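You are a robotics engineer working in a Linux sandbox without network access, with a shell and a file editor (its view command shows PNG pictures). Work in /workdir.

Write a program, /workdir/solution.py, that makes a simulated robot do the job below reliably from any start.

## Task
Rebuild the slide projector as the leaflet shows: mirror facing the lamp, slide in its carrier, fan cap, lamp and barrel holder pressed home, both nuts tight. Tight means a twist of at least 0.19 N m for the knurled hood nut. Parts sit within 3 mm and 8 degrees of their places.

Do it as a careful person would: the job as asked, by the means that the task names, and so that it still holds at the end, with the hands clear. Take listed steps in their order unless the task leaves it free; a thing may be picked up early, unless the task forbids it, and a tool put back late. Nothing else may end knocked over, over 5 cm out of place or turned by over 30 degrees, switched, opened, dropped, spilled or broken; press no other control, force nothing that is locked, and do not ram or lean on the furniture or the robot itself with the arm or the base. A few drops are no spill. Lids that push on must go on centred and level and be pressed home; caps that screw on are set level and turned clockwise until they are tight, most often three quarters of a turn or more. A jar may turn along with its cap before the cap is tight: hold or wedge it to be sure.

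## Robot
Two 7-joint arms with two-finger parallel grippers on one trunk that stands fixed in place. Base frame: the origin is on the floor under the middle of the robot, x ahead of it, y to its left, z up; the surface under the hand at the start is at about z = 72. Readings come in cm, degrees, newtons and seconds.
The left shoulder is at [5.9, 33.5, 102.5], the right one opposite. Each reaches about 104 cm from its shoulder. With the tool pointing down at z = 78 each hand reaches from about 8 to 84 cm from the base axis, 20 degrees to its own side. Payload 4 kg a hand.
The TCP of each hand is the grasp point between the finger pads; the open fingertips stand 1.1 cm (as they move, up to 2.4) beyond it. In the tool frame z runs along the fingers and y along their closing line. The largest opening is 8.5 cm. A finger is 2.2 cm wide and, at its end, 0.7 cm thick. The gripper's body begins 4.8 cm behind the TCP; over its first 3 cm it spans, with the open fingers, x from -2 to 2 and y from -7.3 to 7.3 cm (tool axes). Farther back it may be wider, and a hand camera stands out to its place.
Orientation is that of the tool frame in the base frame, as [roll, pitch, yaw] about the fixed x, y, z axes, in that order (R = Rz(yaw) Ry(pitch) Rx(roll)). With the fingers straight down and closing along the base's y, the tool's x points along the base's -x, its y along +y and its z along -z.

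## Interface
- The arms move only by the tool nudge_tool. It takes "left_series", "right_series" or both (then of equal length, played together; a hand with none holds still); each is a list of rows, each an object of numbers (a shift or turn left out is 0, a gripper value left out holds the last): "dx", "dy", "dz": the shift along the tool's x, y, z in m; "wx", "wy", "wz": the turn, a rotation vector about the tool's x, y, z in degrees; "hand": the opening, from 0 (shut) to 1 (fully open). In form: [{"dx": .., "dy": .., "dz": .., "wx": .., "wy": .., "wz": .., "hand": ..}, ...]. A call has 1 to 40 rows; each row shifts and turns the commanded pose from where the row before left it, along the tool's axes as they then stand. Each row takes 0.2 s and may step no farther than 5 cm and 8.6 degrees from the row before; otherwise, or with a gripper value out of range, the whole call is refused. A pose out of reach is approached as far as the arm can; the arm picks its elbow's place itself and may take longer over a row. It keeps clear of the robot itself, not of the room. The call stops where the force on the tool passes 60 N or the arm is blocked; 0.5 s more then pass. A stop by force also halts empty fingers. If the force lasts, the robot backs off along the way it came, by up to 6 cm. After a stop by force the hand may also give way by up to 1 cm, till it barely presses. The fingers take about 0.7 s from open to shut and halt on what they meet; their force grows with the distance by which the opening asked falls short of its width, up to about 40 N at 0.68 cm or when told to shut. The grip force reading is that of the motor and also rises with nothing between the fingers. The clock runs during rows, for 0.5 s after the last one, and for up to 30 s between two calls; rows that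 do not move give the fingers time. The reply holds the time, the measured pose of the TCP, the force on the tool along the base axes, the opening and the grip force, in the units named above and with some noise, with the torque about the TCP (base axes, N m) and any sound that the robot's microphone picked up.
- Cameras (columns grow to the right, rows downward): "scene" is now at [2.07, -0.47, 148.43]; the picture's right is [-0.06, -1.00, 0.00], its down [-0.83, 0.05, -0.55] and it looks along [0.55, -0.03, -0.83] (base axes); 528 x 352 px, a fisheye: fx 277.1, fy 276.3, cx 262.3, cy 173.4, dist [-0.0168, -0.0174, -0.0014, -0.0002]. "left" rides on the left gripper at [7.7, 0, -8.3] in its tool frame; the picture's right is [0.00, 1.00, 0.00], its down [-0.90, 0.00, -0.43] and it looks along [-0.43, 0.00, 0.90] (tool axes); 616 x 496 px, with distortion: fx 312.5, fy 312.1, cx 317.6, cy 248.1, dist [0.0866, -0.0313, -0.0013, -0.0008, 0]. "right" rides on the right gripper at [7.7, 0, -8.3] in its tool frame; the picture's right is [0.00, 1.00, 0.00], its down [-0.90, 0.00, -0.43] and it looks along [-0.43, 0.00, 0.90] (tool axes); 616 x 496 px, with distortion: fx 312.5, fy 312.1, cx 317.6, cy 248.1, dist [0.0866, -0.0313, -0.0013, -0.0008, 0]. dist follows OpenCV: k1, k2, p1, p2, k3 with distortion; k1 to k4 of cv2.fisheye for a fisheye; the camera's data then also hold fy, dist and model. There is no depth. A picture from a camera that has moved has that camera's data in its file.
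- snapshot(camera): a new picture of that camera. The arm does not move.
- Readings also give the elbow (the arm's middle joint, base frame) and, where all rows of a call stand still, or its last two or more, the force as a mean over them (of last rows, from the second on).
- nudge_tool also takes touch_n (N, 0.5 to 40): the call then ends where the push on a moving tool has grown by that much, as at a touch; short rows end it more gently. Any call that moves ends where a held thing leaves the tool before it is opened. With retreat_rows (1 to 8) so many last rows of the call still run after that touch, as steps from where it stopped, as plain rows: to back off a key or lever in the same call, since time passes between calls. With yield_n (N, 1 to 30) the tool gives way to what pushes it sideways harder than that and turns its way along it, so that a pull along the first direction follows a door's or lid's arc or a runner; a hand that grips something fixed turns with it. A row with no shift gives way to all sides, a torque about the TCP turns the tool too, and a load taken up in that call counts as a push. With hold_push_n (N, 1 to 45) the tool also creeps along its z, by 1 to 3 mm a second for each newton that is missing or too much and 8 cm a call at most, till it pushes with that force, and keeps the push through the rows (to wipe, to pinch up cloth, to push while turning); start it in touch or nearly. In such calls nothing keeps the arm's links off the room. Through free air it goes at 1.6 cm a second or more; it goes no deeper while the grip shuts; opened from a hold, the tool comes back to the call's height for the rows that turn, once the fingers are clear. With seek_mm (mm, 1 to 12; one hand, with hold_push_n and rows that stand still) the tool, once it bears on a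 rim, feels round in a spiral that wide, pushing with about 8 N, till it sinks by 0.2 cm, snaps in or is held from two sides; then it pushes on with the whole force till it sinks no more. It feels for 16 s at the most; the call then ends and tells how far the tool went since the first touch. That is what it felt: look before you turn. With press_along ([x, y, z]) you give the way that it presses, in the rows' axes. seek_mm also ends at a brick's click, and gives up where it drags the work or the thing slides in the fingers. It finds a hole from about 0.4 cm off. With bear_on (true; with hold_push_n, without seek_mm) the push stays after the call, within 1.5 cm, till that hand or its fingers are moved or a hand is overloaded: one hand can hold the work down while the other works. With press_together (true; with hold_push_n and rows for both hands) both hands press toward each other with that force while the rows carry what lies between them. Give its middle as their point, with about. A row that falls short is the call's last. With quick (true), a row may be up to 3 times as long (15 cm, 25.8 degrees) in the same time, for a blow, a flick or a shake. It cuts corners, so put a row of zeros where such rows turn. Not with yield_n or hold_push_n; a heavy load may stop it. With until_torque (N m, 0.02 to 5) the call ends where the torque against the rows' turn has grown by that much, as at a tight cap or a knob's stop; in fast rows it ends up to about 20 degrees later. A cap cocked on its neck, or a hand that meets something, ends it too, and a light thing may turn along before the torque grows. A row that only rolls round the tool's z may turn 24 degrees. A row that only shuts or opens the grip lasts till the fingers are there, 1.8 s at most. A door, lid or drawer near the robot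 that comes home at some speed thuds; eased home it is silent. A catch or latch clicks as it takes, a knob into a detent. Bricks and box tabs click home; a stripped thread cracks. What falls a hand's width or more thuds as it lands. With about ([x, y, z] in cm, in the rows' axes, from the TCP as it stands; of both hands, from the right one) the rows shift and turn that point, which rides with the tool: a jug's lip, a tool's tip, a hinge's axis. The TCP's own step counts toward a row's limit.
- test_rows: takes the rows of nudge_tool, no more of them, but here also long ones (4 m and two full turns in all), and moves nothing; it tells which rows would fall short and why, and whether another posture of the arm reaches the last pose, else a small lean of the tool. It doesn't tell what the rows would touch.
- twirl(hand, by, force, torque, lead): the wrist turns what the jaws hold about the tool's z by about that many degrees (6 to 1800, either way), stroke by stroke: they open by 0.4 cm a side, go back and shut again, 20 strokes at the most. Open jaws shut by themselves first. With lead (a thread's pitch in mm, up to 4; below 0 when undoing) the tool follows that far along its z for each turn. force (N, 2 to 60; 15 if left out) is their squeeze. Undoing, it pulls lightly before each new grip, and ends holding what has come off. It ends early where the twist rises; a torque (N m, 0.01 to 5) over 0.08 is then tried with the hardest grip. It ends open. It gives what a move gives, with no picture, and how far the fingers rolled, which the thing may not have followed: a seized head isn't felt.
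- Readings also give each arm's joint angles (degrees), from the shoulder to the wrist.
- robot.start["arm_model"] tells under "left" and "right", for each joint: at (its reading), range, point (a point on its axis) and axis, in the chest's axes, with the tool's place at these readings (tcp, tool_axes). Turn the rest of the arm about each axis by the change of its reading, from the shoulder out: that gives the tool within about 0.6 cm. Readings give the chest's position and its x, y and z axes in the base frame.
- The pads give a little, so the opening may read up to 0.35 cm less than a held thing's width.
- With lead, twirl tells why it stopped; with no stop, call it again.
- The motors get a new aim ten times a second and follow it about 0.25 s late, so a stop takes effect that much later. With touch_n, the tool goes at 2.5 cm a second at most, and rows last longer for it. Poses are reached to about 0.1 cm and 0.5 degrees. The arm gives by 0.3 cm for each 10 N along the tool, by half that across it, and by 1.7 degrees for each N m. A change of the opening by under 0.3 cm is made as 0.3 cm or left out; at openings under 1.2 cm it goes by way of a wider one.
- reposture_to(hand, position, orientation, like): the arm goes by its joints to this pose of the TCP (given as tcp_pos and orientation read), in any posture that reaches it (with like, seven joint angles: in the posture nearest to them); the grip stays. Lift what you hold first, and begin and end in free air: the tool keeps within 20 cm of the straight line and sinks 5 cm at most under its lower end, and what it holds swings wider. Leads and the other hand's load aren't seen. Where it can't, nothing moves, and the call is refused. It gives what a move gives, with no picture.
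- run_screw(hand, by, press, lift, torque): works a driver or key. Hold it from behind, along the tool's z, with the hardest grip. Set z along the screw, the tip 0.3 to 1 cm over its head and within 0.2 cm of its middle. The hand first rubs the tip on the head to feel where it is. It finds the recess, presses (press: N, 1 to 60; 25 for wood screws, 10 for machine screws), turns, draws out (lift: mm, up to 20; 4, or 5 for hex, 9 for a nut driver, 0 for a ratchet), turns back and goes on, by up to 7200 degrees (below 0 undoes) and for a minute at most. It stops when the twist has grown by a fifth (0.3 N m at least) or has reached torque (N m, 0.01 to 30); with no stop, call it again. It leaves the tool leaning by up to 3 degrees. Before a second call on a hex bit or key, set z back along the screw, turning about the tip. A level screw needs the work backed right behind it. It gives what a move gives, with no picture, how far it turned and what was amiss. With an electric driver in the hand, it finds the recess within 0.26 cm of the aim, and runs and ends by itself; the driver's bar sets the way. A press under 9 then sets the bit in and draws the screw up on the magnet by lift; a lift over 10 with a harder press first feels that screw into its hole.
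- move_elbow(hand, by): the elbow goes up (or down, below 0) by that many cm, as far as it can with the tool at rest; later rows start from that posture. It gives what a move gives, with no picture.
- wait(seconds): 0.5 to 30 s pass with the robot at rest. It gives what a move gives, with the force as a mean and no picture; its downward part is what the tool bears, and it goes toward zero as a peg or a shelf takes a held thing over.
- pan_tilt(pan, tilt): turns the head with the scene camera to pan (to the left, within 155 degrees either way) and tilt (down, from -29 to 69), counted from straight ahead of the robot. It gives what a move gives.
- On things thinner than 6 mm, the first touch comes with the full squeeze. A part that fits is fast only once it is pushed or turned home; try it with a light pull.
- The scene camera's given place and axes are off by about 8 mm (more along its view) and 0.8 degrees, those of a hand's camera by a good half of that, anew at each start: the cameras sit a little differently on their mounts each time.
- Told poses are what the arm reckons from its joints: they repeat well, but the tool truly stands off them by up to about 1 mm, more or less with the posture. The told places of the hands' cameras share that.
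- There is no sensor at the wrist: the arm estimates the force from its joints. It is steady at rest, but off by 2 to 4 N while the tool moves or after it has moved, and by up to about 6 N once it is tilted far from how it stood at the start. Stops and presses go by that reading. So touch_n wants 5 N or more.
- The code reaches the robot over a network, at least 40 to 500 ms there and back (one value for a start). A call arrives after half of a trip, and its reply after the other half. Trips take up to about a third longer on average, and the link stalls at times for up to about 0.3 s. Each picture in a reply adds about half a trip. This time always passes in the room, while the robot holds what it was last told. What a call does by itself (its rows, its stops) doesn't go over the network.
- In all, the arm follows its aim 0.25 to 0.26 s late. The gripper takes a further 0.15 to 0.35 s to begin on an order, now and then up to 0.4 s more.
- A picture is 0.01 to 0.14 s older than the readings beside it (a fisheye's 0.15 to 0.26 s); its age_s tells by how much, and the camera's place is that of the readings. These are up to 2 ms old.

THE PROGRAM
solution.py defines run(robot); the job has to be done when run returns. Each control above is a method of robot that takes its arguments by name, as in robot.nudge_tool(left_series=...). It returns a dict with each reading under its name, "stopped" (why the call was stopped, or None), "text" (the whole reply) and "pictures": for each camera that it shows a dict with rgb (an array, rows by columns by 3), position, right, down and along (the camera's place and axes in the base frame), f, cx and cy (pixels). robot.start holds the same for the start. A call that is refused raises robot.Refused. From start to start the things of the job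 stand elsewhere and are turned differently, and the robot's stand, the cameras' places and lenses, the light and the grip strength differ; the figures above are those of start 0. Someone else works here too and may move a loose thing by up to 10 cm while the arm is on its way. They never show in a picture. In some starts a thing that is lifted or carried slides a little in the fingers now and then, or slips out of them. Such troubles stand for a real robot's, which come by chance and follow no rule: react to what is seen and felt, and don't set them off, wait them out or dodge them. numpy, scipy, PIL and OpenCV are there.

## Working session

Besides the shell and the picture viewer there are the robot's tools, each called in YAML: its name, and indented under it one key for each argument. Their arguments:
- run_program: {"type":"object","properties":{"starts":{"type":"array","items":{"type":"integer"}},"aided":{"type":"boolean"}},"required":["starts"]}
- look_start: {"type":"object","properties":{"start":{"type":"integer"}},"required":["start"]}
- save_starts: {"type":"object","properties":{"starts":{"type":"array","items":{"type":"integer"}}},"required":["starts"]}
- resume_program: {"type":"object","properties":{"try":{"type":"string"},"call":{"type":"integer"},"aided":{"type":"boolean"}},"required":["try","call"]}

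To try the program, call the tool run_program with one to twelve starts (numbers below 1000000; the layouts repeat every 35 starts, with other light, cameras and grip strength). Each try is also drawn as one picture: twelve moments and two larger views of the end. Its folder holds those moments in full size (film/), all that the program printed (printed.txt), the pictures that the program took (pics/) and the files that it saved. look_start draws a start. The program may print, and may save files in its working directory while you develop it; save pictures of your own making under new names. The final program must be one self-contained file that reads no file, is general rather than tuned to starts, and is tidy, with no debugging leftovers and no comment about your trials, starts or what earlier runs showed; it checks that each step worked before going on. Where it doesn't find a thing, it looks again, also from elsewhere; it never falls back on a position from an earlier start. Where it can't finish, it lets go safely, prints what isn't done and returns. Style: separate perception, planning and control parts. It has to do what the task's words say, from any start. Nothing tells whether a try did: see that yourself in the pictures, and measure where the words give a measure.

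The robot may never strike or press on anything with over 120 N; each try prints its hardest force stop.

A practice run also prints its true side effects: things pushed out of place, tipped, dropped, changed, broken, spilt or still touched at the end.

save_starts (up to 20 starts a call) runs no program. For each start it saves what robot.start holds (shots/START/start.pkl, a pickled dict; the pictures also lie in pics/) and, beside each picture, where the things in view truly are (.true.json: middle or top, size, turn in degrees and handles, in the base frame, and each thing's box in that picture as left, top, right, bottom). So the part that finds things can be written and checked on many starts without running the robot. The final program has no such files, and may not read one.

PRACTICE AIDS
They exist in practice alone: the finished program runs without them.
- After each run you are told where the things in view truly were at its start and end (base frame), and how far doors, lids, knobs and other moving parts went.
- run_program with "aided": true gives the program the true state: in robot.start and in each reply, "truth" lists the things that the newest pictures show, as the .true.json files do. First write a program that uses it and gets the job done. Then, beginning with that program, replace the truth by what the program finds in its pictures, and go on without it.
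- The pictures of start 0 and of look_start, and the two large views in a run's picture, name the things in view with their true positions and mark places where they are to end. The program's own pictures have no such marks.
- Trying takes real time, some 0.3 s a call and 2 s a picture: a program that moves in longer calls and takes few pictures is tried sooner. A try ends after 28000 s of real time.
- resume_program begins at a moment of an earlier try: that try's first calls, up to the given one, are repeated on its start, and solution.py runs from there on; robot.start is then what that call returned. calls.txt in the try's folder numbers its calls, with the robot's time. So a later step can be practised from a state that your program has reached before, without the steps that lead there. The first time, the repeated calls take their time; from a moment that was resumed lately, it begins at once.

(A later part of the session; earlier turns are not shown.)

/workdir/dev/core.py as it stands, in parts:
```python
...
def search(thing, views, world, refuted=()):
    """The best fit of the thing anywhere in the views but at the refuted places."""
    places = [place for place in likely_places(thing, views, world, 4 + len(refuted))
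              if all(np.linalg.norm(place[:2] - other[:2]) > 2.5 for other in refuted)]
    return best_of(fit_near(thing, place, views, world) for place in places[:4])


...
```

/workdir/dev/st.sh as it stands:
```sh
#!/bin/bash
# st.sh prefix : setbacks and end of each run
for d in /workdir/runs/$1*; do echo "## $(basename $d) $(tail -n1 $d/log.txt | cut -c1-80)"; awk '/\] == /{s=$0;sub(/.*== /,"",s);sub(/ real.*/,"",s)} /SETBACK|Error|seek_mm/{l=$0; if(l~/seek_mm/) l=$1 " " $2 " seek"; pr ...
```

run_program:
  starts: [159,160,161,162,163,164,165,166,167,168,169,170]

```text
start 159: the program ran to its end; ended at 2039 s after 714 calls; force stops 0; side effects: none; picture: runs/036_start159/film.png
truly, at the start (base frame, cm): lamp mirror middle [46.1, 16.3, 75.7], turned -90.0 degrees; brass-framed lens middle [46.1, 7.0, 75.7], turned -90.0 degrees; green heat filter middle [46.1, 19.4, 75.7], turned -90.0 degrees; steel-framed lens middle [46.1, 10.1, 75.7], turned -90.0 degrees; fan wheel middle [43.2, -3.5, 73.2], turned -91.0 degrees; slide carrier middle [63.0, -46.5, 74.3], turned 29.0 degrees; colour slide middle [46.1, 13.2, 75.7], turned -90.0 degrees; lens barrel middle [70.3, -44.1, 74.7], turned 80.0 degrees; lamp hood middle [83.2, 19.8, 76.9], turned -53.0 degrees; fan cap middle [43.4, -9.9, 72.6], turned 88.0 degrees; projector lamp middle [56.5, -32.8, 74.2], turned -68.0 degrees; barrel holder middle [72.7, -15.0, 72.7], turned -46.0 degrees; knurled hood nut middle [48.4, -24.9, 72.7], turned -112.0 degrees; knurled hood nut middle [42.5, -32.0, 72.7], turned 82.0 degrees; lens rack middle [46.1, 13.2, 73.3], turned -90.0 degrees; lock lever middle [54.0, 37.3, 74.1], turned -90.0 degrees
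truly, at the end (base frame, cm): slide carrier middle [59.6, -15.0, 77.3], turned 90.0 degrees; colour slide middle [59.6, -15.0, 78.5], turned -90.0 degrees; lens barrel middle [59.4, -19.8, 78.5], turned -90.0 degrees; lamp hood middle [59.6, -4.0, 79.9], turned -90.0 degrees; barrel holder middle [59.5, -19.4, 78.6], turned -90.0 degrees; knurled hood nut middle [56.2, 2.8, 83.6], turned -142.0 degrees; lock bolt middle [54.0, 47.4, 74.8], turned -90.0 degrees; glass globe middle [56.2, -66.0, 78.8], turned -90.0 degrees; globe gasket middle [56.2, -56.2, 74.2], turned -90.0 degrees; lock lever middle [54.0, 37.3, 74.1], turned -90.0 degrees; lock parts board middle [59.5, 42.5, 72.9], turned -90.0 degrees; lock plate middle [57.8, 65.0, 76.1], turned -90.0 degrees; wire guard middle [66.0, -61.0, 79.7], turned -90.0 degrees
Setback: the hood is not in the fingers.
Setback: the barrel holder is not in the fingers.
Setback: the barrel holder is not in the fingers.
Setback: the barrel holder is not in the fingers.
The projector is rebuilt.

start 160: the program ran to its end; ended at 1534 s after 608 calls; force stops 0; side effects: none; picture: runs/036_start160/film.png
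truly, at the start (base frame, cm): lamp mirror middle [44.2, 27.0, 75.7], turned -67.0 degrees; brass-framed lens middle [47.8, 18.4, 75.7], turned -67.0 degrees; green heat filter middle [43.0, 29.8, 75.7], turned -67.0 degrees; steel-framed lens middle [46.6, 21.2, 75.7], turned -67.0 degrees; fan wheel middle [34.7, -3.8, 73.2], turned 3.0 degrees; slide carrier middle [65.2, 0.8, 74.3], turned 2.0 degrees; colour slide middle [45.4, 24.1, 75.7], turned -67.0 degrees; lens barrel middle [64.6, -40.4, 74.2], turned -30.0 degrees; lamp hood middle [68.9, 18.0, 76.9], turned -89.0 degrees; fan cap middle [36.6, -26.2, 72.6], turned 75.0 degrees; projector lamp middle [52.1, -38.3, 73.8], turned -55.0 degrees; barrel holder middle [42.4, -38.8, 72.7], turned 35.0 degrees; knurled hood nut middle [67.9, -8.7, 72.7], turned 160.0 degrees; knurled hood nut middle [40.9, -9.3, 72.7], turned -84.0 degrees; projector base middle [54.3, -3.2, 77.9], turned -90.0 degrees; lens rack middle [45.4, 24.1, 73.3], turned -67.0 degrees
truly, at the end (base frame, cm): slide carrier middle [54.6, -10.0, 77.3], turned -90.0 degrees; colour slide middle [54.5, -10.1, 78.5], turned -90.0 degrees; lens barrel middle [54.4, -14.8, 78.5], turned -90.0 degrees; lamp hood middle [54.5, 1.0, 79.9], turned -90.0 degrees; barrel holder middle [54.6, -14.4, 78.6], turned -90.0 degrees; knurled hood nut middle [51.1, 7.8, 83.6], turned 165.0 degrees; knurled hood nut middle [57.9, 7.8, 83.6], turned -124.0 degrees; glass globe middle [51.2, -61.0, 78.8], turned -90.0 degrees; lock bolt middle [49.0, 52.4, 74.8], turned -90.0 degrees; globe gasket middle [51.2, -51.2, 74.2], turned -90.0 degrees; lock lever middle [49.0, 42.4, 74.1], turned -90.0 degrees; post cap middle [54.5, 41.5, 73.6], turned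 -90.0 degrees; lock parts board middle [54.5, 47.5, 72.9], turned -90.0 degrees; wire guard middle [61.0, -56.0, 79.7], turned -90.0 degrees; lock plate middle [52.8, 70.0, 76.1], turned -90.0 degrees; lens rack middle [45.4, 24.1, 73.3], turned -67.0 degrees
The projector is rebuilt.

start 161: the program ran to its end; ended at 1762 s after 735 calls; force stops 0; side effects: none; picture: runs/036_start161/film.png
truly, at the start (base frame, cm): lamp mirror middle [42.2, 34.7, 75.7], turned -87.0 degrees; brass-framed lens middle [42.6, 25.4, 75.7], turned -87.0 degrees; green heat filter middle [42.0, 37.8, 75.7], turned -87.0 degrees; steel-framed lens middle [42.5, 28.5, 75.7], turned -87.0 degrees; fan wheel middle [71.7, 2.1, 73.2], turned 81.0 degrees; slide carrier middle [60.3, -32.1, 74.3], turned -58.0 degrees; colour slide middle [42.3, 31.6, 75.7], turned -87.0 degrees; lens barrel middle [64.4, -15.7, 75.2], turned -179.0 degrees; lamp hood middle [70.3, 28.5, 76.9], turned 98.0 degrees; fan cap middle [37.0, -9.9, 72.6], turned 130.0 degrees; projector lamp middle [53.3, -9.4, 73.2], turned 86.0 degrees; barrel holder middle [46.1, -14.4, 73.3], turned -164.0 degrees; knurled hood nut middle [79.9, -26.2, 72.7], turned -44.0 degrees; knurled hood nut middle [67.0, 8.3, 72.7], turned 141.0 degrees; lock lever middle [49.0, 52.4, 74.1], turned -90.0 degrees; post cap middle [54.5, 51.5, 73.6], turned -90.0 degrees
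truly, at the end (base frame, cm): slide carrier middle [54.5, 0.0, 77.3], turned -90.0 degrees; colour slide middle [54.5, -0.1, 78.5], turned -90.0 degrees; lens barrel middle [54.4, -4.8, 78.5], turned -90.0 degrees; lamp hood middle [54.6, 11.0, 79.9], turned -90.0 degrees; barrel holder middle [54.5, -4.4, 78.6], turned -90.0 degrees; knurled hood nut middle [51.1, 17.8, 83.6], turned 99.0 degrees; glass globe middle [51.2, -51.0, 78.8], turned -90.0 degrees; lock lever middle [49.0, 52.4, 74.1], turned -90.0 degrees; globe gasket middle [51.2, -41.2, 74.2], turned -90.0 degrees; lock bolt middle [49.0, 62.4, 74.8], turned -90.0 degrees; lens rack middle [42.3, 31.6, 73.3], turned -87.0 degrees; wire guard middle [61.0, -46.0, 79.7], turned -90.0 degrees; lock parts board middle [54.5, 57.5, 72.9], turned -90.0 degrees; light base middle [56.8, -66.0, 75.9], turned -90.0 degrees; light parts board middle [56.2, -66.0, 73.6], turned -90.0 degrees; red cross-head screwdriver middle [67.8, 60.0, 73.5], turned -90.0 degrees
Setback: the barrel holder is not in the fingers.
The projector is rebuilt.

start 162: the program ran to its end; ended at 1593 s after 621 calls; force stops 0; side effects: none; picture: runs/036_start162/film.png
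truly, at the start (base frame, cm): lamp mirror middle [56.1, 22.2, 75.7], turned -66.0 degrees; brass-framed lens middle [59.8, 13.7, 75.7], turned -66.0 degrees; green heat filter middle [54.8, 25.0, 75.7], turned -66.0 degrees; steel-framed lens middle [58.6, 16.5, 75.7], turned -66.0 degrees; fan wheel middle [79.1, -16.9, 73.2], turned -71.0 degrees; slide carrier middle [63.0, -35.8, 75.3], turned 133.0 degrees; colour slide middle [57.3, 19.4, 75.7], turned -66.0 degrees; lens barrel middle [49.5, -27.6, 74.2], turned 159.0 degrees; lamp hood middle [73.9, 13.1, 76.9], turned -94.0 degrees; fan cap middle [45.2, -18.9, 72.6], turned 143.0 degrees; projector lamp middle [77.8, -22.4, 73.2], turned 107.0 degrees; barrel holder middle [72.8, -47.9, 72.7], turned 129.0 degrees; knurled hood nut middle [48.3, -14.5, 72.7], turned -143.0 degrees; knurled hood nut middle [41.6, -34.6, 72.7], turned -108.0 degrees; lock lever middle [54.0, 37.4, 74.1], turned -90.0 degrees; lens rack middle [57.3, 19.4, 73.3], turned -66.0 degrees
truly, at the end (base frame, cm): slide carrier middle [59.6, -15.0, 77.3], turned -90.0 degrees; colour slide middle [59.6, -15.1, 78.5], turned -90.0 degrees; lens barrel middle [59.5, -19.9, 78.5], turned -90.0 degrees; lamp hood middle [59.6, -4.0, 79.9], turned -90.0 degrees; barrel holder middle [59.6, -19.4, 78.6], turned -90.0 degrees; knurled hood nut middle [56.1, 2.8, 83.6], turned -142.0 degrees; lock bolt middle [54.0, 47.4, 74.8], turned -90.0 degrees; lock lever middle [54.0, 37.4, 74.1], turned -90.0 degrees; globe gasket middle [59.0, -57.8, 74.2], turned -87.0 degrees; glass globe middle [59.5, -67.6, 78.8], turned -87.0 degrees; lock parts board middle [59.5, 42.5, 72.9], turned -90.0 degrees; lock plate middle [57.8, 65.0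, 76.1], turned -90.0 degrees; wire guard middle [69.0, -62.1, 79.7], turned -87.0 degrees
The projector is rebuilt.

start 163: the program ran to its end; ended at 1726 s after 748 calls; force stops 0; side effects: none; picture: runs/036_start163/film.png
truly, at the start (base frame, cm): lamp mirror middle [49.6, 40.8, 75.7], turned -98.0 degrees; brass-framed lens middle [48.4, 31.6, 75.7], turned -98.0 degrees; green heat filter middle [50.0, 43.9, 75.7], turned -98.0 degrees; steel-framed lens middle [48.8, 34.7, 75.7], turned -98.0 degrees; fan wheel middle [36.1, -23.1, 73.2], turned -100.0 degrees; slide carrier middle [33.8, -11.6, 74.3], turned -8.0 degrees; colour slide middle [49.2, 37.8, 75.7], turned -98.0 degrees; lens barrel middle [66.3, 9.0, 74.2], turned -130.0 degrees; lamp hood middle [69.0, 34.7, 76.9], turned -68.0 degrees; fan cap middle [65.1, -31.6, 72.6], turned 98.0 degrees; projector lamp middle [74.6, -30.2, 73.2], turned -106.0 degrees; barrel holder middle [73.8, 4.4, 72.7], turned -148.0 degrees; knurled hood nut middle [64.4, -1.3, 72.7], turned -134.0 degrees; knurled hood nut middle [75.6, -5.3, 72.7], turned 78.0 degrees; lens rack middle [49.2, 37.8, 73.3], turned -98.0 degrees; lock lever middle [49.0, 52.3, 74.1], turned -90.0 degrees
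truly, at the end (base frame, cm): slide carrier middle [54.5, 0.0, 77.3], turned -90.0 degrees; lens barrel middle [54.4, -4.9, 78.5], turned -90.0 degrees; lamp hood middle [54.5, 11.0, 79.9], turned -90.0 degrees; barrel holder middle [54.5, -4.4, 78.6], turned 90.0 degrees; knurled hood nut middle [57.9, 17.8, 83.6], turned -114.0 degrees; knurled hood nut middle [51.1, 17.8, 83.6], turned -101.0 degrees; glass globe middle [51.2, -51.0, 78.8], turned -90.0 degrees; lock lever middle [49.0, 52.3, 74.1], turned -90.0 degrees; globe gasket middle [51.2, -41.2, 74.2], turned -90.0 degrees; lock bolt middle [49.0, 62.4, 74.8], turned -90.0 degrees; lens rack middle [49.2, 37.8, 73.3], turned -98.0 degrees; wire guard middle [61.0, -46.0, 79.7], turned -90.0 degrees; lock parts board middle [54.5, 57.5, 72.9], turned -90.0 degrees; light base middle [56.8, -66.0, 75.9], turned -90.0 degrees; light parts board middle [56.2, -66.0, 73.6], turned -90.0 degrees; red cross-head screwdriver middle [67.8, 60.0, 73.5], turned -90.0 degrees
Setback: the fan wheel is not in the fingers.
Setback: the hood slipped from the fingers.
Setback: the barrel holder slipped from the fingers.
The projector is rebuilt.

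start 164: the program ran to its end; ended at 1589 s after 665 calls; force stops 0; side effects: none; picture: runs/036_start164/film.png
truly, at the start (base frame, cm): lamp mirror middle [50.8, 24.9, 75.7], turned -50.0 degrees; brass-framed lens middle [56.7, 17.7, 75.7], turned -50.0 degrees; green heat filter middle [48.8, 27.3, 75.7], turned -50.0 degrees; steel-framed lens middle [54.7, 20.1, 75.7], turned -50.0 degrees; fan wheel middle [41.3, -27.5, 73.2], turned -92.0 degrees; slide carrier middle [36.0, -4.8, 74.3], turned 79.0 degrees; colour slide middle [52.7, 22.5, 75.7], turned -50.0 degrees; lens barrel middle [68.3, -2.3, 74.2], turned 125.0 degrees; lamp hood middle [75.9, 24.9, 76.9], turned -137.0 degrees; fan cap middle [44.8, 9.4, 72.6], turned -62.0 degrees; projector lamp middle [43.2, -19.6, 73.2], turned 37.0 degrees; barrel holder middle [57.3, -25.4, 73.7], turned -13.0 degrees; knurled hood nut middle [73.1, -9.7, 72.7], turned 60.0 degrees; knurled hood nut middle [57.5, -40.5, 72.7], turned 167.0 degrees; projector base middle [54.3, -3.2, 77.9], turned -90.0 degrees; projector parts board middle [61.0, -29.2, 73.4], turned -90.0 degrees
truly, at the end (base frame, cm): slide carrier middle [54.5, -10.0, 77.3], turned 90.0 degrees; colour slide middle [54.5, -10.0, 78.5], turned -90.0 degrees; lens barrel middle [54.4, -14.8, 78.5], turned -90.0 degrees; lamp hood middle [54.5, 1.0, 79.9], turned -90.0 degrees; barrel holder middle [54.5, -14.4, 78.6], turned -90.0 degrees; knurled hood nut middle [51.1, 7.8, 83.6], turned 58.0 degrees; knurled hood nut middle [57.9, 7.8, 83.6], turned -180.0 degrees; glass globe middle [51.2, -61.0, 78.8], turned -90.0 degrees; lock bolt middle [49.0, 52.4, 74.8], turned -90.0 degrees; globe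 gasket middle [51.2, -51.2, 74.2], turned -90.0 degrees; lock lever middle [49.0, 42.4, 74.1], turned -90.0 degrees; post cap middle [54.5, 41.5, 73.6], turned -90.0 degrees; lock parts board middle [54.5, 47.5, 72.9], turned -90.0 degrees; wire guard middle [61.0, -56.0, 79.7], turned -90.0 degrees; lock plate middle [52.8, 70.0, 76.1], turned -90.0 degrees; light base middle [56.8, -76.0, 75.9], turned -90.0 degrees
The projector is rebuilt.

start 165: the program ran to its end; ended at 1630 s after 689 calls; force stops 0; side effects: none; picture: runs/036_start165/film.png
truly, at the start (base frame, cm): lamp mirror middle [54.8, 29.3, 75.7], turned -94.0 degrees; brass-framed lens middle [54.0, 20.0, 75.7], turned -94.0 degrees; green heat filter middle [55.0, 32.4, 75.7], turned -94.0 degrees; steel-framed lens middle [54.3, 23.1, 75.7], turned -94.0 degrees; fan wheel middle [40.8, -19.7, 73.2], turned -105.0 degrees; slide carrier middle [73.5, -41.9, 72.7], turned -114.0 degrees; colour slide middle [54.5, 26.2, 75.7], turned -94.0 degrees; lens barrel middle [53.3, -24.5, 75.2], turned -144.0 degrees; lamp hood middle [66.8, 23.9, 76.9], turned -84.0 degrees; fan cap middle [41.4, -37.2, 72.6], turned 28.0 degrees; projector lamp middle [56.6, -31.6, 74.2], turned -129.0 degrees; barrel holder middle [74.8, -5.2, 72.7], turned 12.0 degrees; knurled hood nut middle [35.2, -26.5, 72.7], turned -164.0 degrees; knurled hood nut middle [70.6, -16.3, 72.7], turned -175.0 degrees; projector base middle [54.3, -3.2, 77.9], turned -90.0 degrees; lens rack middle [54.5, 26.2, 73.3], turned -94.0 degrees
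truly, at the end (base frame, cm): slide carrier middle [54.5, -10.0, 77.3], turned -90.0 degrees; colour slide middle [54.5, -9.9, 78.5], turned -90.0 degrees; lens barrel middle [54.6, -14.8, 78.5], turned -90.0 degrees; lamp hood middle [54.5, 0.9, 79.9], turned -90.0 degrees; barrel holder middle [54.6, -14.4, 78.6], turned -90.0 degrees; knurled hood nut middle [51.2, 7.8, 83.6], turned -165.0 degrees; glass globe middle [51.2, -61.0, 78.8], turned -90.0 degrees; lock bolt middle [49.0, 52.4, 74.8], turned -90.0 degrees; globe gasket middle [51.2, -51.2, 74.2], turned -90.0 degrees; lock lever middle [49.0, 42.4, 74.1], turned -90.0 degrees; lock parts board middle [54.5, 47.5, 72.9], turned -90.0 degrees; wire guard middle [61.0, -56.0, 79.7], turned -90.0 degrees; lock plate middle [52.8, 70.0, 76.1], turned -90.0 degrees; lens rack middle [54.5, 26.3, 73.3], turned -94.0 degrees; light base middle [56.8, -76.0, 75.9], turned -90.0 degrees; red cross-head screwdriver middle [67.8, 50.0, 73.5], turned -90.0 degrees
The projector is rebuilt.

start 166: the program ran to its end; ended at 1775 s after 721 calls; force stops 0; side effects: none; picture: runs/036_start166/film.png
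truly, at the start (base frame, cm): lamp mirror middle [56.2, 29.2, 75.7], turned -86.0 degrees; brass-framed lens middle [56.8, 19.9, 75.7], turned -86.0 degrees; green heat filter middle [56.0, 32.3, 75.7], turned -86.0 degrees; steel-framed lens middle [56.6, 23.0, 75.7], turned -86.0 degrees; fan wheel middle [42.3, -14.6, 73.2], turned 167.0 degrees; slide carrier middle [45.1, -3.8, 74.3], turned -14.0 degrees; colour slide middle [56.4, 26.1, 75.7], turned -86.0 degrees; lens barrel middle [68.8, -36.4, 74.2], turned -128.0 degrees; lamp hood middle [73.0, 17.1, 76.9], turned -89.0 degrees; fan cap middle [49.8, -7.9, 72.6], turned 176.0 degrees; projector lamp middle [74.7, -6.8, 73.2], turned -22.0 degrees; barrel holder middle [62.6, -22.3, 73.7], turned -9.0 degrees; knurled hood nut middle [79.5, -24.5, 73.7], turned -5.0 degrees; knurled hood nut middle [80.1, -34.2, 73.1], turned 29.0 degrees; lens rack middle [56.4, 26.1, 73.3], turned -86.0 degrees; projector parts board middle [67.4, -24.8, 73.4], turned -94.0 degrees
truly, at the end (base frame, cm): slide carrier middle [59.5, -5.1, 77.3], turned -90.0 degrees; colour slide middle [59.6, -5.1, 78.5], turned -90.0 degrees; lens barrel middle [59.6, -9.8, 78.5], turned -90.0 degrees; lamp hood middle [59.5, 5.9, 79.9], turned -90.0 degrees; barrel holder middle [59.5, -9.4, 78.6], turned -90.0 degrees; knurled hood nut middle [56.1, 12.8, 83.6], turned 45.0 degrees; glass globe middle [56.2, -56.0, 78.8], turned -90.0 degrees; lock lever middle [54.0, 47.3, 74.1], turned -90.0 degrees; lock bolt middle [54.0, 57.4, 74.8], turned -90.0 degrees; globe gasket middle [56.2, -46.2, 74.2], turned -90.0 degrees; lock parts board middle [59.5, 52.5, 72.9], turned -90.0 degrees; wire guard middle [66.0, -51.0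, 79.7], turned -90.0 degrees; light base middle [61.8, -71.0, 75.9], turned -90.0 degrees; lens rack middle [56.4, 26.1, 73.3], turned -86.0 degrees; lock plate middle [57.8, 75.0, 76.1], turned -90.0 degrees; light parts board middle [61.2, -71.0, 73.6], turned -90.0 degrees
The projector is rebuilt.

start 167: the program ran to its end; ended at 1604 s after 667 calls; force stops 0; side effects: none; picture: runs/036_start167/film.png
truly, at the start (base frame, cm): lamp mirror middle [56.3, 32.4, 75.7], turned -112.0 degrees; brass-framed lens middle [52.8, 23.8, 75.7], turned -112.0 degrees; green heat filter middle [57.4, 35.3, 75.7], turned -112.0 degrees; steel-framed lens middle [54.0, 26.7, 75.7], turned -112.0 degrees; fan wheel middle [38.5, -33.6, 73.2], turned -49.0 degrees; slide carrier middle [67.8, 9.5, 74.3], turned 48.0 degrees; colour slide middle [55.1, 29.5, 75.7], turned -112.0 degrees; lens barrel middle [76.5, -20.9, 74.2], turned 102.0 degrees; lamp hood middle [71.0, 27.1, 76.9], turned -87.0 degrees; fan cap middle [41.2, 5.1, 72.6], turned 36.0 degrees; projector lamp middle [85.2, -30.7, 73.2], turned -89.0 degrees; barrel holder middle [63.0, -35.1, 73.2], turned -90.0 degrees; knurled hood nut middle [71.5, -8.0, 72.7], turned 76.0 degrees; knurled hood nut middle [88.1, -26.6, 72.7], turned -52.0 degrees; lock lever middle [49.0, 47.4, 74.1], turned -90.0 degrees; post cap middle [54.5, 46.5, 73.6], turned -90.0 degrees
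truly, at the end (base frame, cm): slide carrier middle [54.6, -5.0, 77.3], turned -90.0 degrees; colour slide middle [54.6, -5.0, 78.5], turned -90.0 degrees; lens barrel middle [54.6, -9.9, 78.5], turned -90.0 degrees; lamp hood middle [54.4, 6.0, 79.9], turned -90.0 degrees; barrel holder middle [54.5, -9.4, 78.6], turned -90.0 degrees; knurled hood nut middle [57.9, 12.8, 83.6], turned 53.0 degrees; knurled hood nut middle [51.1, 12.8, 83.6], turned 82.0 degrees; glass globe middle [51.2, -56.0, 78.8], turned -90.0 degrees; lock lever middle [49.0, 47.4, 74.1], turned -90.0 degrees; lock bolt middle [49.0, 57.4, 74.8], turned -90.0 degrees; globe gasket middle [51.2, -46.2, 74.2], turned -90.0 degrees; lock parts board middle [54.5, 52.5, 72.9], turned -90.0 degrees; wire guard middle [61.0, -51.0, 79.7], turned -90.0 degrees; light base middle [56.8, -71.0, 75.9], turned -90.0 degrees; lens rack middle [55.1, 29.6, 73.3], turned -112.0 degrees; lock plate middle [52.8, 75.0, 76.1], turned -90.0 degrees
Setback: the hood nut is not in the fingers.
The projector is rebuilt.

start 168: the program ran to its end; ended at 1509 s after 617 calls; force stops 0; side effects: none; picture: runs/036_start168/film.png
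truly, at the start (base frame, cm): lamp mirror middle [58.0, 19.5, 75.7], turned -90.0 degrees; brass-framed lens middle [57.9, 10.2, 75.7], turned -90.0 degrees; green heat filter middle [58.0, 22.6, 75.7], turned -90.0 degrees; steel-framed lens middle [57.9, 13.3, 75.7], turned -90.0 degrees; fan wheel middle [71.5, -6.8, 73.2], turned 20.0 degrees; slide carrier middle [42.9, -41.9, 74.3], turned -172.0 degrees; colour slide middle [58.0, 16.4, 75.7], turned -90.0 degrees; lens barrel middle [49.6, -48.7, 74.2], turned -72.0 degrees; lamp hood middle [73.8, 10.3, 76.9], turned -86.0 degrees; fan cap middle [71.5, -19.6, 72.6], turned 28.0 degrees; projector lamp middle [48.3, -18.3, 73.2], turned -88.0 degrees; barrel holder middle [72.7, -43.7, 73.7], turned -152.0 degrees; knurled hood nut middle [50.5, -30.7, 72.7], turned -15.0 degrees; knurled hood nut middle [44.6, -29.6, 72.7], turned -100.0 degrees; lens rack middle [58.0, 16.4, 73.3], turned -90.0 degrees; lock lever middle [54.0, 32.4, 74.1], turned -90.0 degrees
truly, at the end (base frame, cm): colour slide middle [59.6, -20.0, 78.5], turned -90.0 degrees; lens barrel middle [59.5, -24.9, 78.5], turned -90.0 degrees; lamp hood middle [59.5, -9.0, 79.9], turned -90.0 degrees; barrel holder middle [59.5, -24.4, 78.6], turned -90.0 degrees; knurled hood nut middle [56.2, -2.2, 83.6], turned -114.0 degrees; lock bolt middle [54.0, 42.4, 74.8], turned -90.0 degrees; globe gasket middle [56.2, -61.2, 74.2], turned -90.0 degrees; glass globe middle [56.2, -71.0, 78.8], turned -90.0 degrees; lock plate middle [57.8, 60.0, 76.1], turned -90.0 degrees; lock lever middle [54.0, 32.4, 74.1], turned -90.0 degrees; lock parts board middle [59.5, 37.5, 72.9], turned -90.0 degrees; wire guard middle [66.0, -66.0, 79.7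], turned -90.0 degrees; steel lock wheel middle [55.0, 79.0, 74.0], turned -150.0 degrees; projector parts board middle [67.4, -39.5, 73.4], turned -84.0 degrees
Setback: the hood is no longer where it was.
The projector is rebuilt.

start 169: the program ran to its end; ended at 1888 s after 673 calls; force stops 0; side effects: none; picture: runs/036_start169/film.png
truly, at the start (base frame, cm): lamp mirror middle [51.7, 19.3, 75.7], turned -94.0 degrees; brass-framed lens middle [51.1, 10.0, 75.7], turned -94.0 degrees; green heat filter middle [51.9, 22.4, 75.7], turned -94.0 degrees; steel-framed lens middle [51.3, 13.1, 75.7], turned -94.0 degrees; fan wheel middle [72.0, -5.7, 73.2], turned 132.0 degrees; slide carrier middle [75.0, -34.4, 74.3], turned 165.0 degrees; colour slide middle [51.5, 16.2, 75.7], turned -94.0 degrees; lens barrel middle [49.6, -33.3, 75.0], turned 175.0 degrees; lamp hood middle [71.9, 18.2, 76.9], turned 166.0 degrees; fan cap middle [41.0, 1.7, 72.6], turned -133.0 degrees; projector lamp middle [43.3, -20.9, 73.2], turned 2.0 degrees; barrel holder middle [49.3, -50.6, 72.7], turned -24.0 degrees; knurled hood nut middle [69.4, -21.8, 72.7], turned 60.0 degrees; knurled hood nut middle [39.6, -16.2, 72.7], turned -94.0 degrees; projector base middle [54.3, -13.2, 77.9], turned -90.0 degrees; lock lever middle [49.0, 32.4, 74.1], turned -90.0 degrees
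truly, at the end (base frame, cm): slide carrier middle [54.5, -20.0, 77.3], turned -90.0 degrees; lens barrel middle [54.6, -24.8, 78.5], turned -90.0 degrees; lamp hood middle [54.6, -9.0, 79.9], turned -90.0 degrees; barrel holder middle [54.6, -24.4, 78.6], turned -90.0 degrees; knurled hood nut middle [51.1, -2.2, 83.6], turned 38.0 degrees; knurled hood nut middle [57.9, -2.2, 83.6], turned -139.0 degrees; lock bolt middle [49.0, 42.4, 74.8], turned -90.0 degrees; globe gasket middle [51.2, -61.2, 74.2], turned -90.0 degrees; relock plunger middle [54.5, 43.0, 74.1], turned -90.0 degrees; lock plate middle [52.8, 60.0, 76.1], turned -90.0 degrees; glass globe middle [51.2, -71.0, 78.8], turned -90.0 degrees; lock lever middle [49.0, 32.4, 74.1], turned -90.0 degrees; lock parts board middle [54.5, 37.5, 72.9], turned -90.0 degrees; post cap middle [54.5, 31.5, 73.6], turned -90.0 degrees; wire guard middle [61.0, -66.0, 79.7], turned -90.0 degrees; projector parts board middle [60.2, -39.0, 73.4], turned -93.0 degrees
Setback: the lens barrel is not in the fingers.
Setback: the barrel holder slipped from the fingers.
The projector is rebuilt.

start 170: the program ran to its end; ended at 1905 s after 667 calls; force stops 0; side effects: none; picture: runs/036_start170/film.png
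truly, at the start (base frame, cm): lamp mirror middle [56.3, 28.9, 75.7], turned -97.0 degrees; brass-framed lens middle [55.2, 19.7, 75.7], turned -97.0 degrees; green heat filter middle [56.7, 32.0, 75.7], turned -97.0 degrees; steel-framed lens middle [55.6, 22.7, 75.7], turned -97.0 degrees; fan wheel middle [51.8, -32.2, 74.2], turned -169.0 degrees; slide carrier middle [66.3, 1.3, 74.3], turned 52.0 degrees; colour slide middle [56.0, 25.8, 75.7], turned -97.0 degrees; lens barrel middle [43.3, -32.1, 74.2], turned -80.0 degrees; lamp hood middle [75.2, 25.1, 76.9], turned -157.0 degrees; fan cap middle [40.0, -26.6, 72.6], turned -73.0 degrees; projector lamp middle [63.0, -32.0, 74.2], turned 164.0 degrees; barrel holder middle [73.8, -2.6, 72.7], turned -88.0 degrees; knurled hood nut middle [82.1, -32.9, 72.7], turned 5.0 degrees; knurled hood nut middle [60.8, -40.8, 72.7], turned 14.0 degrees; projector base middle [54.3, -3.2, 77.9], turned -90.0 degrees; lens rack middle [56.0, 25.8, 73.3], turned -97.0 degrees
truly, at the end (base frame, cm): slide carrier middle [54.6, -10.0, 77.3], turned -90.0 degrees; colour slide middle [54.6, -10.0, 78.5], turned -90.0 degrees; lens barrel middle [54.6, -14.9, 78.5], turned -90.0 degrees; lamp hood middle [54.5, 1.0, 79.9], turned -90.0 degrees; barrel holder middle [54.5, -14.4, 78.6], turned -90.0 degrees; knurled hood nut middle [51.2, 7.8, 83.6], turned 134.0 degrees; knurled hood nut middle [58.0, 7.8, 83.6], turned 14.0 degrees; glass globe middle [51.2, -61.0, 78.8], turned -90.0 degrees; lock bolt middle [49.0, 52.4, 74.8], turned -90.0 degrees; globe gasket middle [51.2, -51.2, 74.2], turned -90.0 degrees; lock lever middle [49.0, 42.4, 74.1], turned -90.0 degrees; lock parts board middle [54.5, 47.5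, 72.9], turned -90.0 degrees; wire guard middle [61.0, -56.0, 79.7], turned -90.0 degrees; lock plate middle [52.8, 70.0, 76.1], turned -90.0 degrees; light base middle [56.8, -76.0, 75.9], turned -90.0 degrees; red cross-head screwdriver middle [67.8, 50.0, 73.5], turned -90.0 degrees
The projector is rebuilt.
```

```bash
cd /workdir; dev/st.sh 036; cat dev/lg.sh; grep -n "== barrel holder" runs/036_start159/log.txt; awk '/== barrel holder/{f=1} f' runs/036_start159/log.txt | grep -v "repost\|nudge_ .*F \[" | cut -c1-170 | head -90
```

```text
## 036_start159 [714 2038] END real 1359
   hood: [351 848] !! SETBACK the hood is not in the fingers
   barrel holder: [596 1767] !! SETBACK the barrel holder is not in the fingers
   barrel holder: [645 1872] !! SETBACK the barrel holder is not in the fingers
   barrel holder: [664 1916] !! SETBACK the barrel holder is not in the fingers
## 036_start160 [608 1534] END real 1208
## 036_start161 [734 1762] END real 1343
   lamp: [174 395] !! SETBACK the robot refused a move (it found no way there; nothing moved)
   barrel holder: [684 1664] !! SETBACK the barrel holder is not in the fingers
## 036_start162 [619 1593] END real 1243
   lamp: [156 334] !! SETBACK the robot refused a move (it found no way there; nothing moved)
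   barrel holder: [588 1535] !! SETBACK the robot refused a move (it found no way there; nothing moved)
## 036_start163 [748 1726] END real 1359
   fan wheel: [59 153] !! SETBACK the fan wheel is not in the fingers
   hood: [381 730] !! SETBACK the hood slipped from the fingers
   barrel holder: [664 1559] !! SETBACK the barrel holder slipped from the fingers
## 036_start164 [665 1589] END real 1260
## 036_start165 [689 1630] END real 1304
## 036_start166 [721 1775] END real 1335
## 036_start167 [666 1604] END real 1277
   lamp: [145 312] !! SETBACK the robot refused a move (it found no way there; nothing moved)
   hood nut: [427 967] !! SETBACK the hood nut is not in the fingers
## 036_start168 [617 1509] END real 1211
   hood: [342 671] !! SETBACK the hood is no longer where it was
## 036_start169 [673 1888] END real 1325
   lens barrel: [541 1594] !! SETBACK the lens barrel is not in the fingers
   barrel holder: [596 1703] !! SETBACK the barrel holder slipped from the fingers
## 036_start170 [667 1904] END real 1363
#!/bin/bash
# lg.sh run [from-pattern] : compact log
grep -v "^\[[0-9]* [0-9]*\]     [lr] \(repost\|nudge_\) [0-9]*  d.*gap [0-9.]* *$" /workdir/runs/$1/log.txt | awk -v p="$2" 'p==""||$0~p{f=1} f' | sed 's/np.float64//g;s/  */ /g;s/the force on the tool changed.*/touch/' | cut -c1-${3:-230}
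628:[582 1738] == barrel holder real 1220
647:[598 1772] == barrel holder real 1234
678:[627 1830] == barrel holder real 1260
699:[647 1877] == barrel holder real 1279
719:[666 1921] == barrel holder real 1296
765:[706 2019] == barrel holder real 1352
[582 1738] == barrel holder real 1220
[589 1752]   refine [586, 589] sup 0.82 seen 1382 col 0.54 ft 1.0 m 0.82 [ 0.07 -0.04  0.01 -0.75 -0.59  0.08]
[589 1752]   near sup 0.83 seen 1457 col 0.53 ft 1.0 m 0.82 [ 71.72 -13.98  72.69  35.93  84.23 -35.86]
[589 1752]  located barrel holder [ 71.72 -13.98  72.7   35.94  84.7  -35.94] off goal [13.23  4.39 -5.86] 98.1 
[589 1752]  plan False ('right', np.float64(2.2), np.float64(6.36), 'lean 0 cam +0.0 hd -46', 'lean 0 cam +0.0 hd -0')
[589 1752]  - grasp
[592 1758]   refine [592] sup 0.86 seen 761 col 0.45 ft 1.0 m 0.76 [-0.07  0.03  0.03  0.54  0.5   0.07]
[596 1767] !! SETBACK the barrel holder is not in the fingers
[596 1767]  - clear_hand
[598 1772] == barrel holder real 1234
[607 1787]   refine [602, 607] sup 0.12 seen 1413 col -0.78 ft 1.0 m 0.00 [-0.21 -0.22 -0.01 -0.1  -0.39  5.27]
[607 1787]   near sup 0.84 seen 1401 col 0.53 ft 1.0 m 0.82 [ 73.6  -11.    72.74  31.53  86.05 -31.68]
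[607 1787]  located barrel holder [ 73.6  -11.    72.74  31.59  85.92 -31.59] off goal [15.21  7.47 -5.82] 100.2 
[607 1787]  plan False ('right', np.float64(2.7), np.float64(6.36), 'lean 0 cam -0.0 hd -40', 'lean 0 cam +0.0 hd -0')
[607 1787]  - grasp
[611 1798]   refine [611] sup 0.85 seen 853 col 0.49 ft 1.0 m 0.79 [0.   0.03 0.01 0.43 0.48 0.01]
[618 1811]   hand v618 sup 0.70 seen 1117 col 0.00 ft 1.0 m 0.33 [ 0.01  0.01  0.    0.05 -0.07 -0.17] 
[618 1811]  - set_down
[623 1821]   hand v623 sup 0.73 seen 1098 col 0.00 ft 1.0 m 0.35 [ 0.   -0.01 -0.   -0.06 -0.12 -0.04] 
[625 1826]   part in base frame [ -0.81 -20.14   0.75 -69.52 -69.28 -69.3 ]
[625 1826]  - let_go
[627 1830] == barrel holder real 1260
[634 1842]   refine [631, 634] sup 0.76 seen 1497 col 0.55 ft 1.0 m 0.77 [-0.02 -0.01 -0.11  0.42 -0.67 -0.1 ]
[634 1842]   near sup 0.76 seen 1494 col 0.55 ft 1.0 m 0.76 [39.42 -7.49 72.64  0.54 89.53  0.11]
[634 1842]  located barrel holder [ 39.42  -7.49  72.67 127.14  -0.31 127.14] off goal [-18.59  11.99  -5.89] 119.8 
[634 1842]  plan True ('right', np.float64(6.9), np.float64(6.36), 'lean 30 cam +0.5 hd 180', 'lean 60 cam -0.9 hd -90')
[634 1842]  - grasp
[638 1859]   refine [638] sup 0.81 seen 779 col 0.52 ft 1.0 m 0.77 [ 0.03 -0.03  0.03  0.18  0.76 -0.  ]
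[645 1872] !! SETBACK the barrel holder is not in the fingers
[645 1872]  - clear_hand
[647 1877] == barrel holder real 1279
[654 1891]   refine [651, 654] sup 0.19 seen 1455 col -0.32 ft 1.0 m 0.03 [-0.32 -0.38  0.07 -2.73  2.34  3.36]
[654 1891]   near sup 0.79 seen 1440 col 0.43 ft 1.0 m 0.70 [ 38.86  -9.22  72.64 -13.81  89.28  13.52]
[654 1891]  located barrel holder [ 38.86  -9.22  72.67 -13.66  89.24  13.66] off goal [-19.23  10.74  -5.89] 110.4 
[654 1891]  plan True ('right', np.float64(7.5), np.float64(6.36), 'lean 30 cam +0.5 hd -163', 'lean 60 cam -0.9 hd -90')
[654 1891]  - grasp
[657 1902]   refine [657] sup 0.77 seen 776 col 0.48 ft 1.0 m 0.70 [-0.02  0.03  0.    0.31  0.21 -0.03]
[664 1916] !! SETBACK the barrel holder is not in the fingers
[664 1916]  - clear_hand
[666 1921] == barrel holder real 1296
[673 1936]   refine [670, 673] sup 0.11 seen 1508 col -0.70 ft 1.0 m 0.00 [ 0.63 -0.22  0.07 -1.29  0.39  1.29]
[673 1936]   near sup 0.78 seen 1485 col 0.46 ft 1.0 m 0.72 [ 35.97 -10.31  72.73 -12.45  89.78  12.85]
[673 1936]  located barrel holder [ 35.97 -10.31  72.72 -12.64  89.35  12.64] off goal [-22.11   9.62  -5.84] 111.1 
[673 1936]  plan True ('right', np.float64(6.7), np.float64(6.36), 'lean 45 cam +0.7 hd -164', 'lean 45 cam -0.7 hd -90')
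[673 1936]  - grasp
[676 1947]   refine [676] sup 0.79 seen 685 col 0.55 ft 1.0 m 0.77 [-0.01 -0.02 -0.01  0.07 -0.03 -0.03]
[683 1961]   hand v683 sup 0.76 seen 866 col 0.00 ft 1.0 m 0.36 [ 0.   -0.02  0.   -0.04  0.02 -0.15] 
[683 1961]  - insert
[688 1979]   hand v688 sup 0.76 seen 855 col 0.00 ft 1.0 m 0.35 [ 0.01 -0.    0.01  0.01  0.01 -0.16] 
[688 1979]   base sup 0.60 seen 721 col 0.00 ft 1.0 m 0.27 [ 0.01  0.   -0.02  0.   -0.   -0.04]
[691 1984]   hand v691 sup 0.71 seen 805 col 0.00 ft 1.0 m 0.33 [-0.01 -0.   -0.   -0.06  0.01 -0.03] 
[691 1984]   base sup 0.63 seen 1564 col 0.00 ft 1.0 m 0.30 [-0.01 -0.06  0.01 -0.01 -0.   -0.03]
[693 1988]   part in base frame [  11.21    0.05    5.59   -0.17    0.02 -179.99]
[696 1996]   part in base frame [ 11.2    0.07   5.06   0.79  -0.57 179.95]
[696 1996]  - let_go
[698 2000]  - press_home
[706 2019]   pressed True
[706 2019] == barrel holder real 1352
[713 2031]   base sup 0.62 seen 1833 col 0.00 ft 1.0 m 0.30 [ 0.01  0.07 -0.   -0.    0.    0.01]
[713 2031]  located barrel holder [ 59.63 -19.44  77.01   0.    -0.    89.91] off goal [0.04 0.03 0.04] 0.1 
[714 2038] END real 1359
```

```bash
cd /workdir; sed -n '636,646p;688,698p;708,718p' runs/036_start159/log.txt | cut -c1-220; echo; grep -n -B12 "SETBACK the hood is not" runs/036_start159/log.txt | cut -c1-220;  grep -n -B10 "SETBACK the barrel holder is not" runs/036_start161/log.txt | cut -c1-220
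```

```text
[589 1752]  - grasp
[590 1756]     r nudge_ 3  d [ 0.47  0.45 -1.98] miss [ 0.01 -0.02  0.07 -0.07  0.07  0.18] F [ 1.4 -0.3  0.9] gap 8.53 
[592 1758]   refine [592] sup 0.86 seen 761 col 0.45 ft 1.0 m 0.76 [-0.07  0.03  0.03  0.54  0.5   0.07]
[593 1760]     r nudge_ 1  d [ 0.    0.   -0.01] miss [0.01 0.   0.06 0.   0.14 0.08] F [ 1.5 -0.4  0.8] gap 7.63 
[594 1763]     r nudge_ 4 {'touch_n': 12} d [-0.15  0.04 -4.87] miss [-0.07  0.01 -0.02  0.    0.14  0.01] F [1.2 1.2 2.3] gap 7.63 
[595 1765]     r nudge_ 5 {'touch_n': 7} d [ 0.3   0.18 -0.55] miss [ 0.23  0.19  0.63  0.56 -0.57  0.11] F [0.  1.  8.4] gap 7.77 
[596 1767]     r nudge_ 1  d [0.38 0.03 1.11] miss [ 0.38  0.03  1.11  0.28 -0.43 -0.1 ] F [ 2.6  2.1 18.8] gap 0.0 
[596 1767] !! SETBACK the barrel holder is not in the fingers
[596 1767]  - clear_hand
[597 1770]     r nudge_ 1  d [-0.01 -0.04  0.01] miss [-0.01 -0.04  0.01  0.    0.    0.  ] F [ 1.1 -0.1  0.3] gap 7.13 
[598 1772]     r nudge_ 3  d [-0.59 -0.17  2.24] miss [-0.6  -0.21 -1.75 -0.91  0.93  0.1 ] F [ 1.2 -0.2 -0.7] gap 7.13 
[636 1857]     r nudge_ 1  d [-0.03  0.01 -2.03] miss [ 0.02 -0.02 -0.    0.17 -0.   -0.02] F [2.  1.4 0.7] gap 8.47 
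[638 1859]   refine [638] sup 0.81 seen 779 col 0.52 ft 1.0 m 0.77 [ 0.03 -0.03  0.03  0.18  0.76 -0.  ]
[639 1861]     r nudge_ 1  d [0. 0. 0.] miss [ 0.03 -0.03  0.02  0.17 -0.1  -0.12] F [2.  1.4 0.5] gap 7.6 
[640 1864]     r nudge_ 4 {'touch_n': 12} d [ 0.02 -0.06 -4.83] miss [ 0.02 -0.06 -0.03  0.17 -0.   -0.12] F [0.9 1.9 0.6] gap 7.6 
[641 1866]     r nudge_ 5 {'touch_n': 7} d [ 0.01  0.06 -1.15] miss [ 0.03 -0.    0.02  0.17 -0.   -0.12] F [1.4 0.9 1. ] gap 7.6 
[642 1868]     r nudge_ 1  d [ 0.   -0.04  0.03] miss [ 0.03 -0.04  0.05  0.17 -0.1  -0.12] F [1.8 2.1 3.6] gap 6.41 
[643 1871]     r nudge_ 3 {'touch_n': 14} d [-0.06  0.1   4.39] miss [-0.03  0.06 -0.06 -0.17  0.   -0.12] F [2.  1.5 0.9] gap 5.31 the held thing left the tool; the commanded pose is now the 
[645 1872] !! SETBACK the barrel holder is not in the fingers
[645 1872]  - clear_hand
[646 1875]     r nudge_ 1  d [0.   0.   0.01] miss [ 0.    0.    0.01  0.09 -0.   -0.05] F [1.6 0.7 0. ] gap 7.13 
[647 1877]     r nudge_ 3  d [0.   0.05 3.97] miss [ 0.    0.05 -0.02  0.09 -0.1  -0.05] F [ 1.4  2.1 -0.1] gap 7.13 
[655 1901]     r repost 0  d [-1.22 -3.24 -2.  ] miss [-0.04  0.02  0.02 -0.14  0.17 -0.06] F [1.  1.7 0.1] gap 8.53 
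[657 1902]   refine [657] sup 0.77 seen 776 col 0.48 ft 1.0 m 0.70 [-0.02  0.03  0.    0.31  0.21 -0.03]
[658 1905]     r nudge_ 1  d [0.   0.   0.01] miss [-0.04  0.02  0.01 -0.14  0.17 -0.16] F [1.  1.7 0.1] gap 7.6 
[659 1908]     r nudge_ 4 {'touch_n': 12} d [-0.01  0.02 -4.83] miss [-0.03  0.01 -0.02 -0.14  0.17 -0.13] F [1.1 0.9 0.2] gap 7.6 
[660 1910]     r nudge_ 5 {'touch_n': 7} d [ 0.05  0.04 -1.2 ] miss [ 0.02  0.05 -0.02 -0.14  0.17 -0.13] F [2.2 1.6 1.2] gap 7.6 
[661 1912]     r nudge_ 1  d [ 0.03 -0.02  0.06] miss [ 0.05  0.03  0.04 -0.14  0.17 -0.13] F [2.1 1.5 1.2] gap 6.41 
[662 1915]     r nudge_ 3 {'touch_n': 14} d [-0.04 -0.01  3.96] miss [ 0.01  0.02 -0.   -0.08 -0.03 -0.13] F [ 1.   1.9 -0.7] gap 4.52 the held thing left the tool; the commanded pose is now the 
[664 1916] !! SETBACK the barrel holder is not in the fingers
[664 1916]  - clear_hand
[665 1919]     r nudge_ 1  d [0.   0.   0.01] miss [ 0.    0.   -0.01 -0.03  0.1  -0.  ] F [ 1.2  2.  -0.3] gap 7.13 
[666 1921]     r nudge_ 3  d [-0.01 -0.04  4.09] miss [-0.01 -0.04  0.08  0.    0.    0.  ] F [ 1.3  1.9 -0.6] gap 7.13 

360-[341 828]   refine [338, 341] sup 0.74 seen 2654 col 0.81 ft 1.0 m 0.80 [ 0.01  0.03  0.    0.39 -0.3   0.12]
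361-[341 828]   near sup 0.74 seen 2722 col 0.81 ft 1.0 m 0.80 [ 83.12  19.79  72.08   0.11   0.07 -53.02]
362-[341 828]  located hood [ 83.12  19.78  72.08   0.     0.   -53.02] off goal [23.54 23.75 -2.9 ] 37.0 
363-[341 828]  plan True ('left', np.float64(3.5), np.float64(5.6), 'lean 30 cam -0.5 hd -143', 'lean 30 cam -0.5 hd -180')
364-[341 828]  - grasp
365-[342 833]     l nudge_ 4  d [ 4.81  1.84 -2.65] miss [ 0.02 -0.03 -0.04 -0.19  0.11 -0.13] F [ 1.4 -1.1  0.1] gap 8.47 
366-[344 834]   refine [344] sup 0.70 seen 1727 col 0.82 ft 1.0 m 0.74 [0.02 0.01 0.   0.11 0.27 0.08]
367-[345 837]     l nudge_ 1  d [0. 0. 0.] miss [ 0.03 -0.03  0.06 -0.13  0.03 -0.13] F [ 1.2 -1.   0.1] gap 6.79 
368-[346 840]     l nudge_ 4 {'touch_n': 12} d [ 0.02  0.01 -4.9 ] miss [ 0.01 -0.02 -0.04 -0.13  0.03 -0.21] F [-0.5 -1.4  1.4] gap 6.79 
369-[347 842]     l nudge_ 5 {'touch_n': 7} d [-0.02  0.   -1.12] miss [-0.01 -0.02  0.04 -0.13  0.03 -0.21] F [-0.6 -0.5  1.3] gap 6.79 
370-[348 844]     l nudge_ 1  d [0.04 0.06 0.08] miss [ 0.03  0.04  0.12 -0.07 -0.05 -0.21] F [-0.6 -1.1  2.9] gap 5.6 
371-[349 846]     l nudge_ 3 {'touch_n': 14} d [ 0.03 -0.08  2.74] miss [ 0.06 -0.04 -1.14 -0.13  0.03 -0.11] F [-1.   0.3 -0.6] gap 0.12 the held thing left the tool; the commanded pose is now the 
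372:[351 848] !! SETBACK the hood is not in the fingers
738-[674 1645]  located barrel holder [  40.09    0.53   72.7   127.24    0.09 -127.24] off goal [-16.01   4.95  -5.87] 120.0 
739-[674 1645]  plan True ('right', np.float64(7.7), np.float64(6.36), 'lean 30 cam +0.5 hd 0', 'lean 60 cam -0.9 hd -90')
740-[674 1645]  - grasp
741-[675 1652]     r repost 0  d [-4.2   0.05 -1.96] miss [-0.05  0.    0.01 -0.17  0.2  -0.18] F [-0.6  1.2 -1.2] gap 8.51 
742-[677 1653]   refine [677] sup 0.87 seen 775 col 0.50 ft 1.0 m 0.81 [-0.04 -0.03  0.04  0.75 -0.1   0.16]
743-[678 1654]     r nudge_ 1  d [0.01 0.   0.01] miss [-0.03 -0.02  0.   -0.26  0.2  -0.23] F [-0.5  1.1 -1. ] gap 7.63 
744-[679 1657]     r nudge_ 4 {'touch_n': 12} d [-0.06  0.02 -4.79] miss [-0.05  0.04 -0.02 -0.26  0.2   0.01] F [-0.5  0.7  0.1] gap 7.63 
745-[680 1659]     r nudge_ 5 {'touch_n': 7} d [ 0.08 -0.05 -1.24] miss [ 0.03 -0.01 -0.06 -0.26  0.2   0.01] F [ 0.6 -0.8 -0.8] gap 7.63 
746-[681 1660]     r nudge_ 1  d [-0.01  0.    0.05] miss [ 0.02 -0.01 -0.01  0.09  0.2   0.01] F [-0.2 -0.6 -0.5] gap 6.41 
747-[682 1662]     r nudge_ 3 {'touch_n': 14} d [ 0.02 -0.02  3.77] miss [ 0.04 -0.03 -0.24  0.17  0.2   0.06] F [ 0.2 -0.3 -2.2] gap 5.33 the held thing left the tool; the commanded pose is now the 
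748:[684 1664] !! SETBACK the barrel holder is not in the fingers
```

```bash
cd /workdir; cat > dev/slips.py <<'E'
import glob,re,sys,collections
st=collections.defaultdict(lambda:[0,0,0,[]])
for pre in sys.argv[1:]:
  for f in sorted(glob.glob(f'/workdir/runs/{pre}*/log.txt')):
    part=plan=None;active=False;lifted=False
    for l in open(f):
        m=re.search(r'== (.*) real',l)
        if m: part=m.group(1);active=False
        m=re.search(r"plan (True|False) \('(\w+)', np.float64\(([\d.]+)\), np.float64\(([\d.]+)\), 'lean (\d+) cam ([-+.\d]+)",l)
        if m: plan=(part,m.group(4),int(m.group(5)))
        if "{'touch_n': 14}" in l and plan: st[plan][0]+=1;active=True;lifted=False
        if ' hand v' in l: lifted=True
        if active and 'SETBACK' in l and ('fingers' in l) and 'met' not in l:
            st[plan][2 if lifted else 1]+=1;st[plan][3].append(f.split('/')[-2]);active=False
for k in sorted(st): 
    if st[k][0]>=5 or st[k][1]+st[k][2]: print(k,st[k][:3],' '.join(x.replace('_start',':') for x in st[k][3]))
E
python3 dev/slips.py 024 025 026 027 028 029 030 036
```

```text
('barrel holder', '0.71', 30) [3, 0, 1] 036:169
('barrel holder', '6.36', 0) [7, 0, 0] 
('barrel holder', '6.36', 30) [39, 3, 2] 030:147 036:159 036:159 036:161 036:163
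('barrel holder', '6.36', 45) [11, 0, 1] 029:139
('brass-framed lens', '5.0', 0) [49, 0, 0] 
('fan cap', '1.6', 0) [46, 0, 0] 
('fan wheel', '1.6', 0) [44, 0, 0] 
('green heat filter', '5.0', 0) [45, 0, 0] 
('hood', '5.6', 0) [40, 0, 2] 029:143 036:163
('hood', '5.6', 15) [7, 0, 0] 
('hood', '5.6', 30) [2, 1, 0] 036:159
('hood nut', '2.4', 0) [105, 0, 0] 
('hood nut', '2.4', 15) [19, 0, 1] 030:153
('lamp', '2.3', 1) [6, 0, 0] 
('lamp', '2.3', 30) [8, 0, 0] 
('lamp', '2.3', 45) [27, 0, 0] 
('lens barrel', '3.95', 2) [3, 1, 0] 036:169
('lens barrel', '3.95', 5) [22, 1, 0] 029:145
('lens barrel', '3.95', 6) [10, 0, 0] 
('mirror', '5.0', 0) [50, 0, 0] 
('slide', '5.0', 0) [47, 0, 0] 
('slide carrier', '6.36', 0) [46, 1, 1] 029:143 030:147
('steel-framed lens', '5.0', 0) [50, 0, 1] 029:145
```

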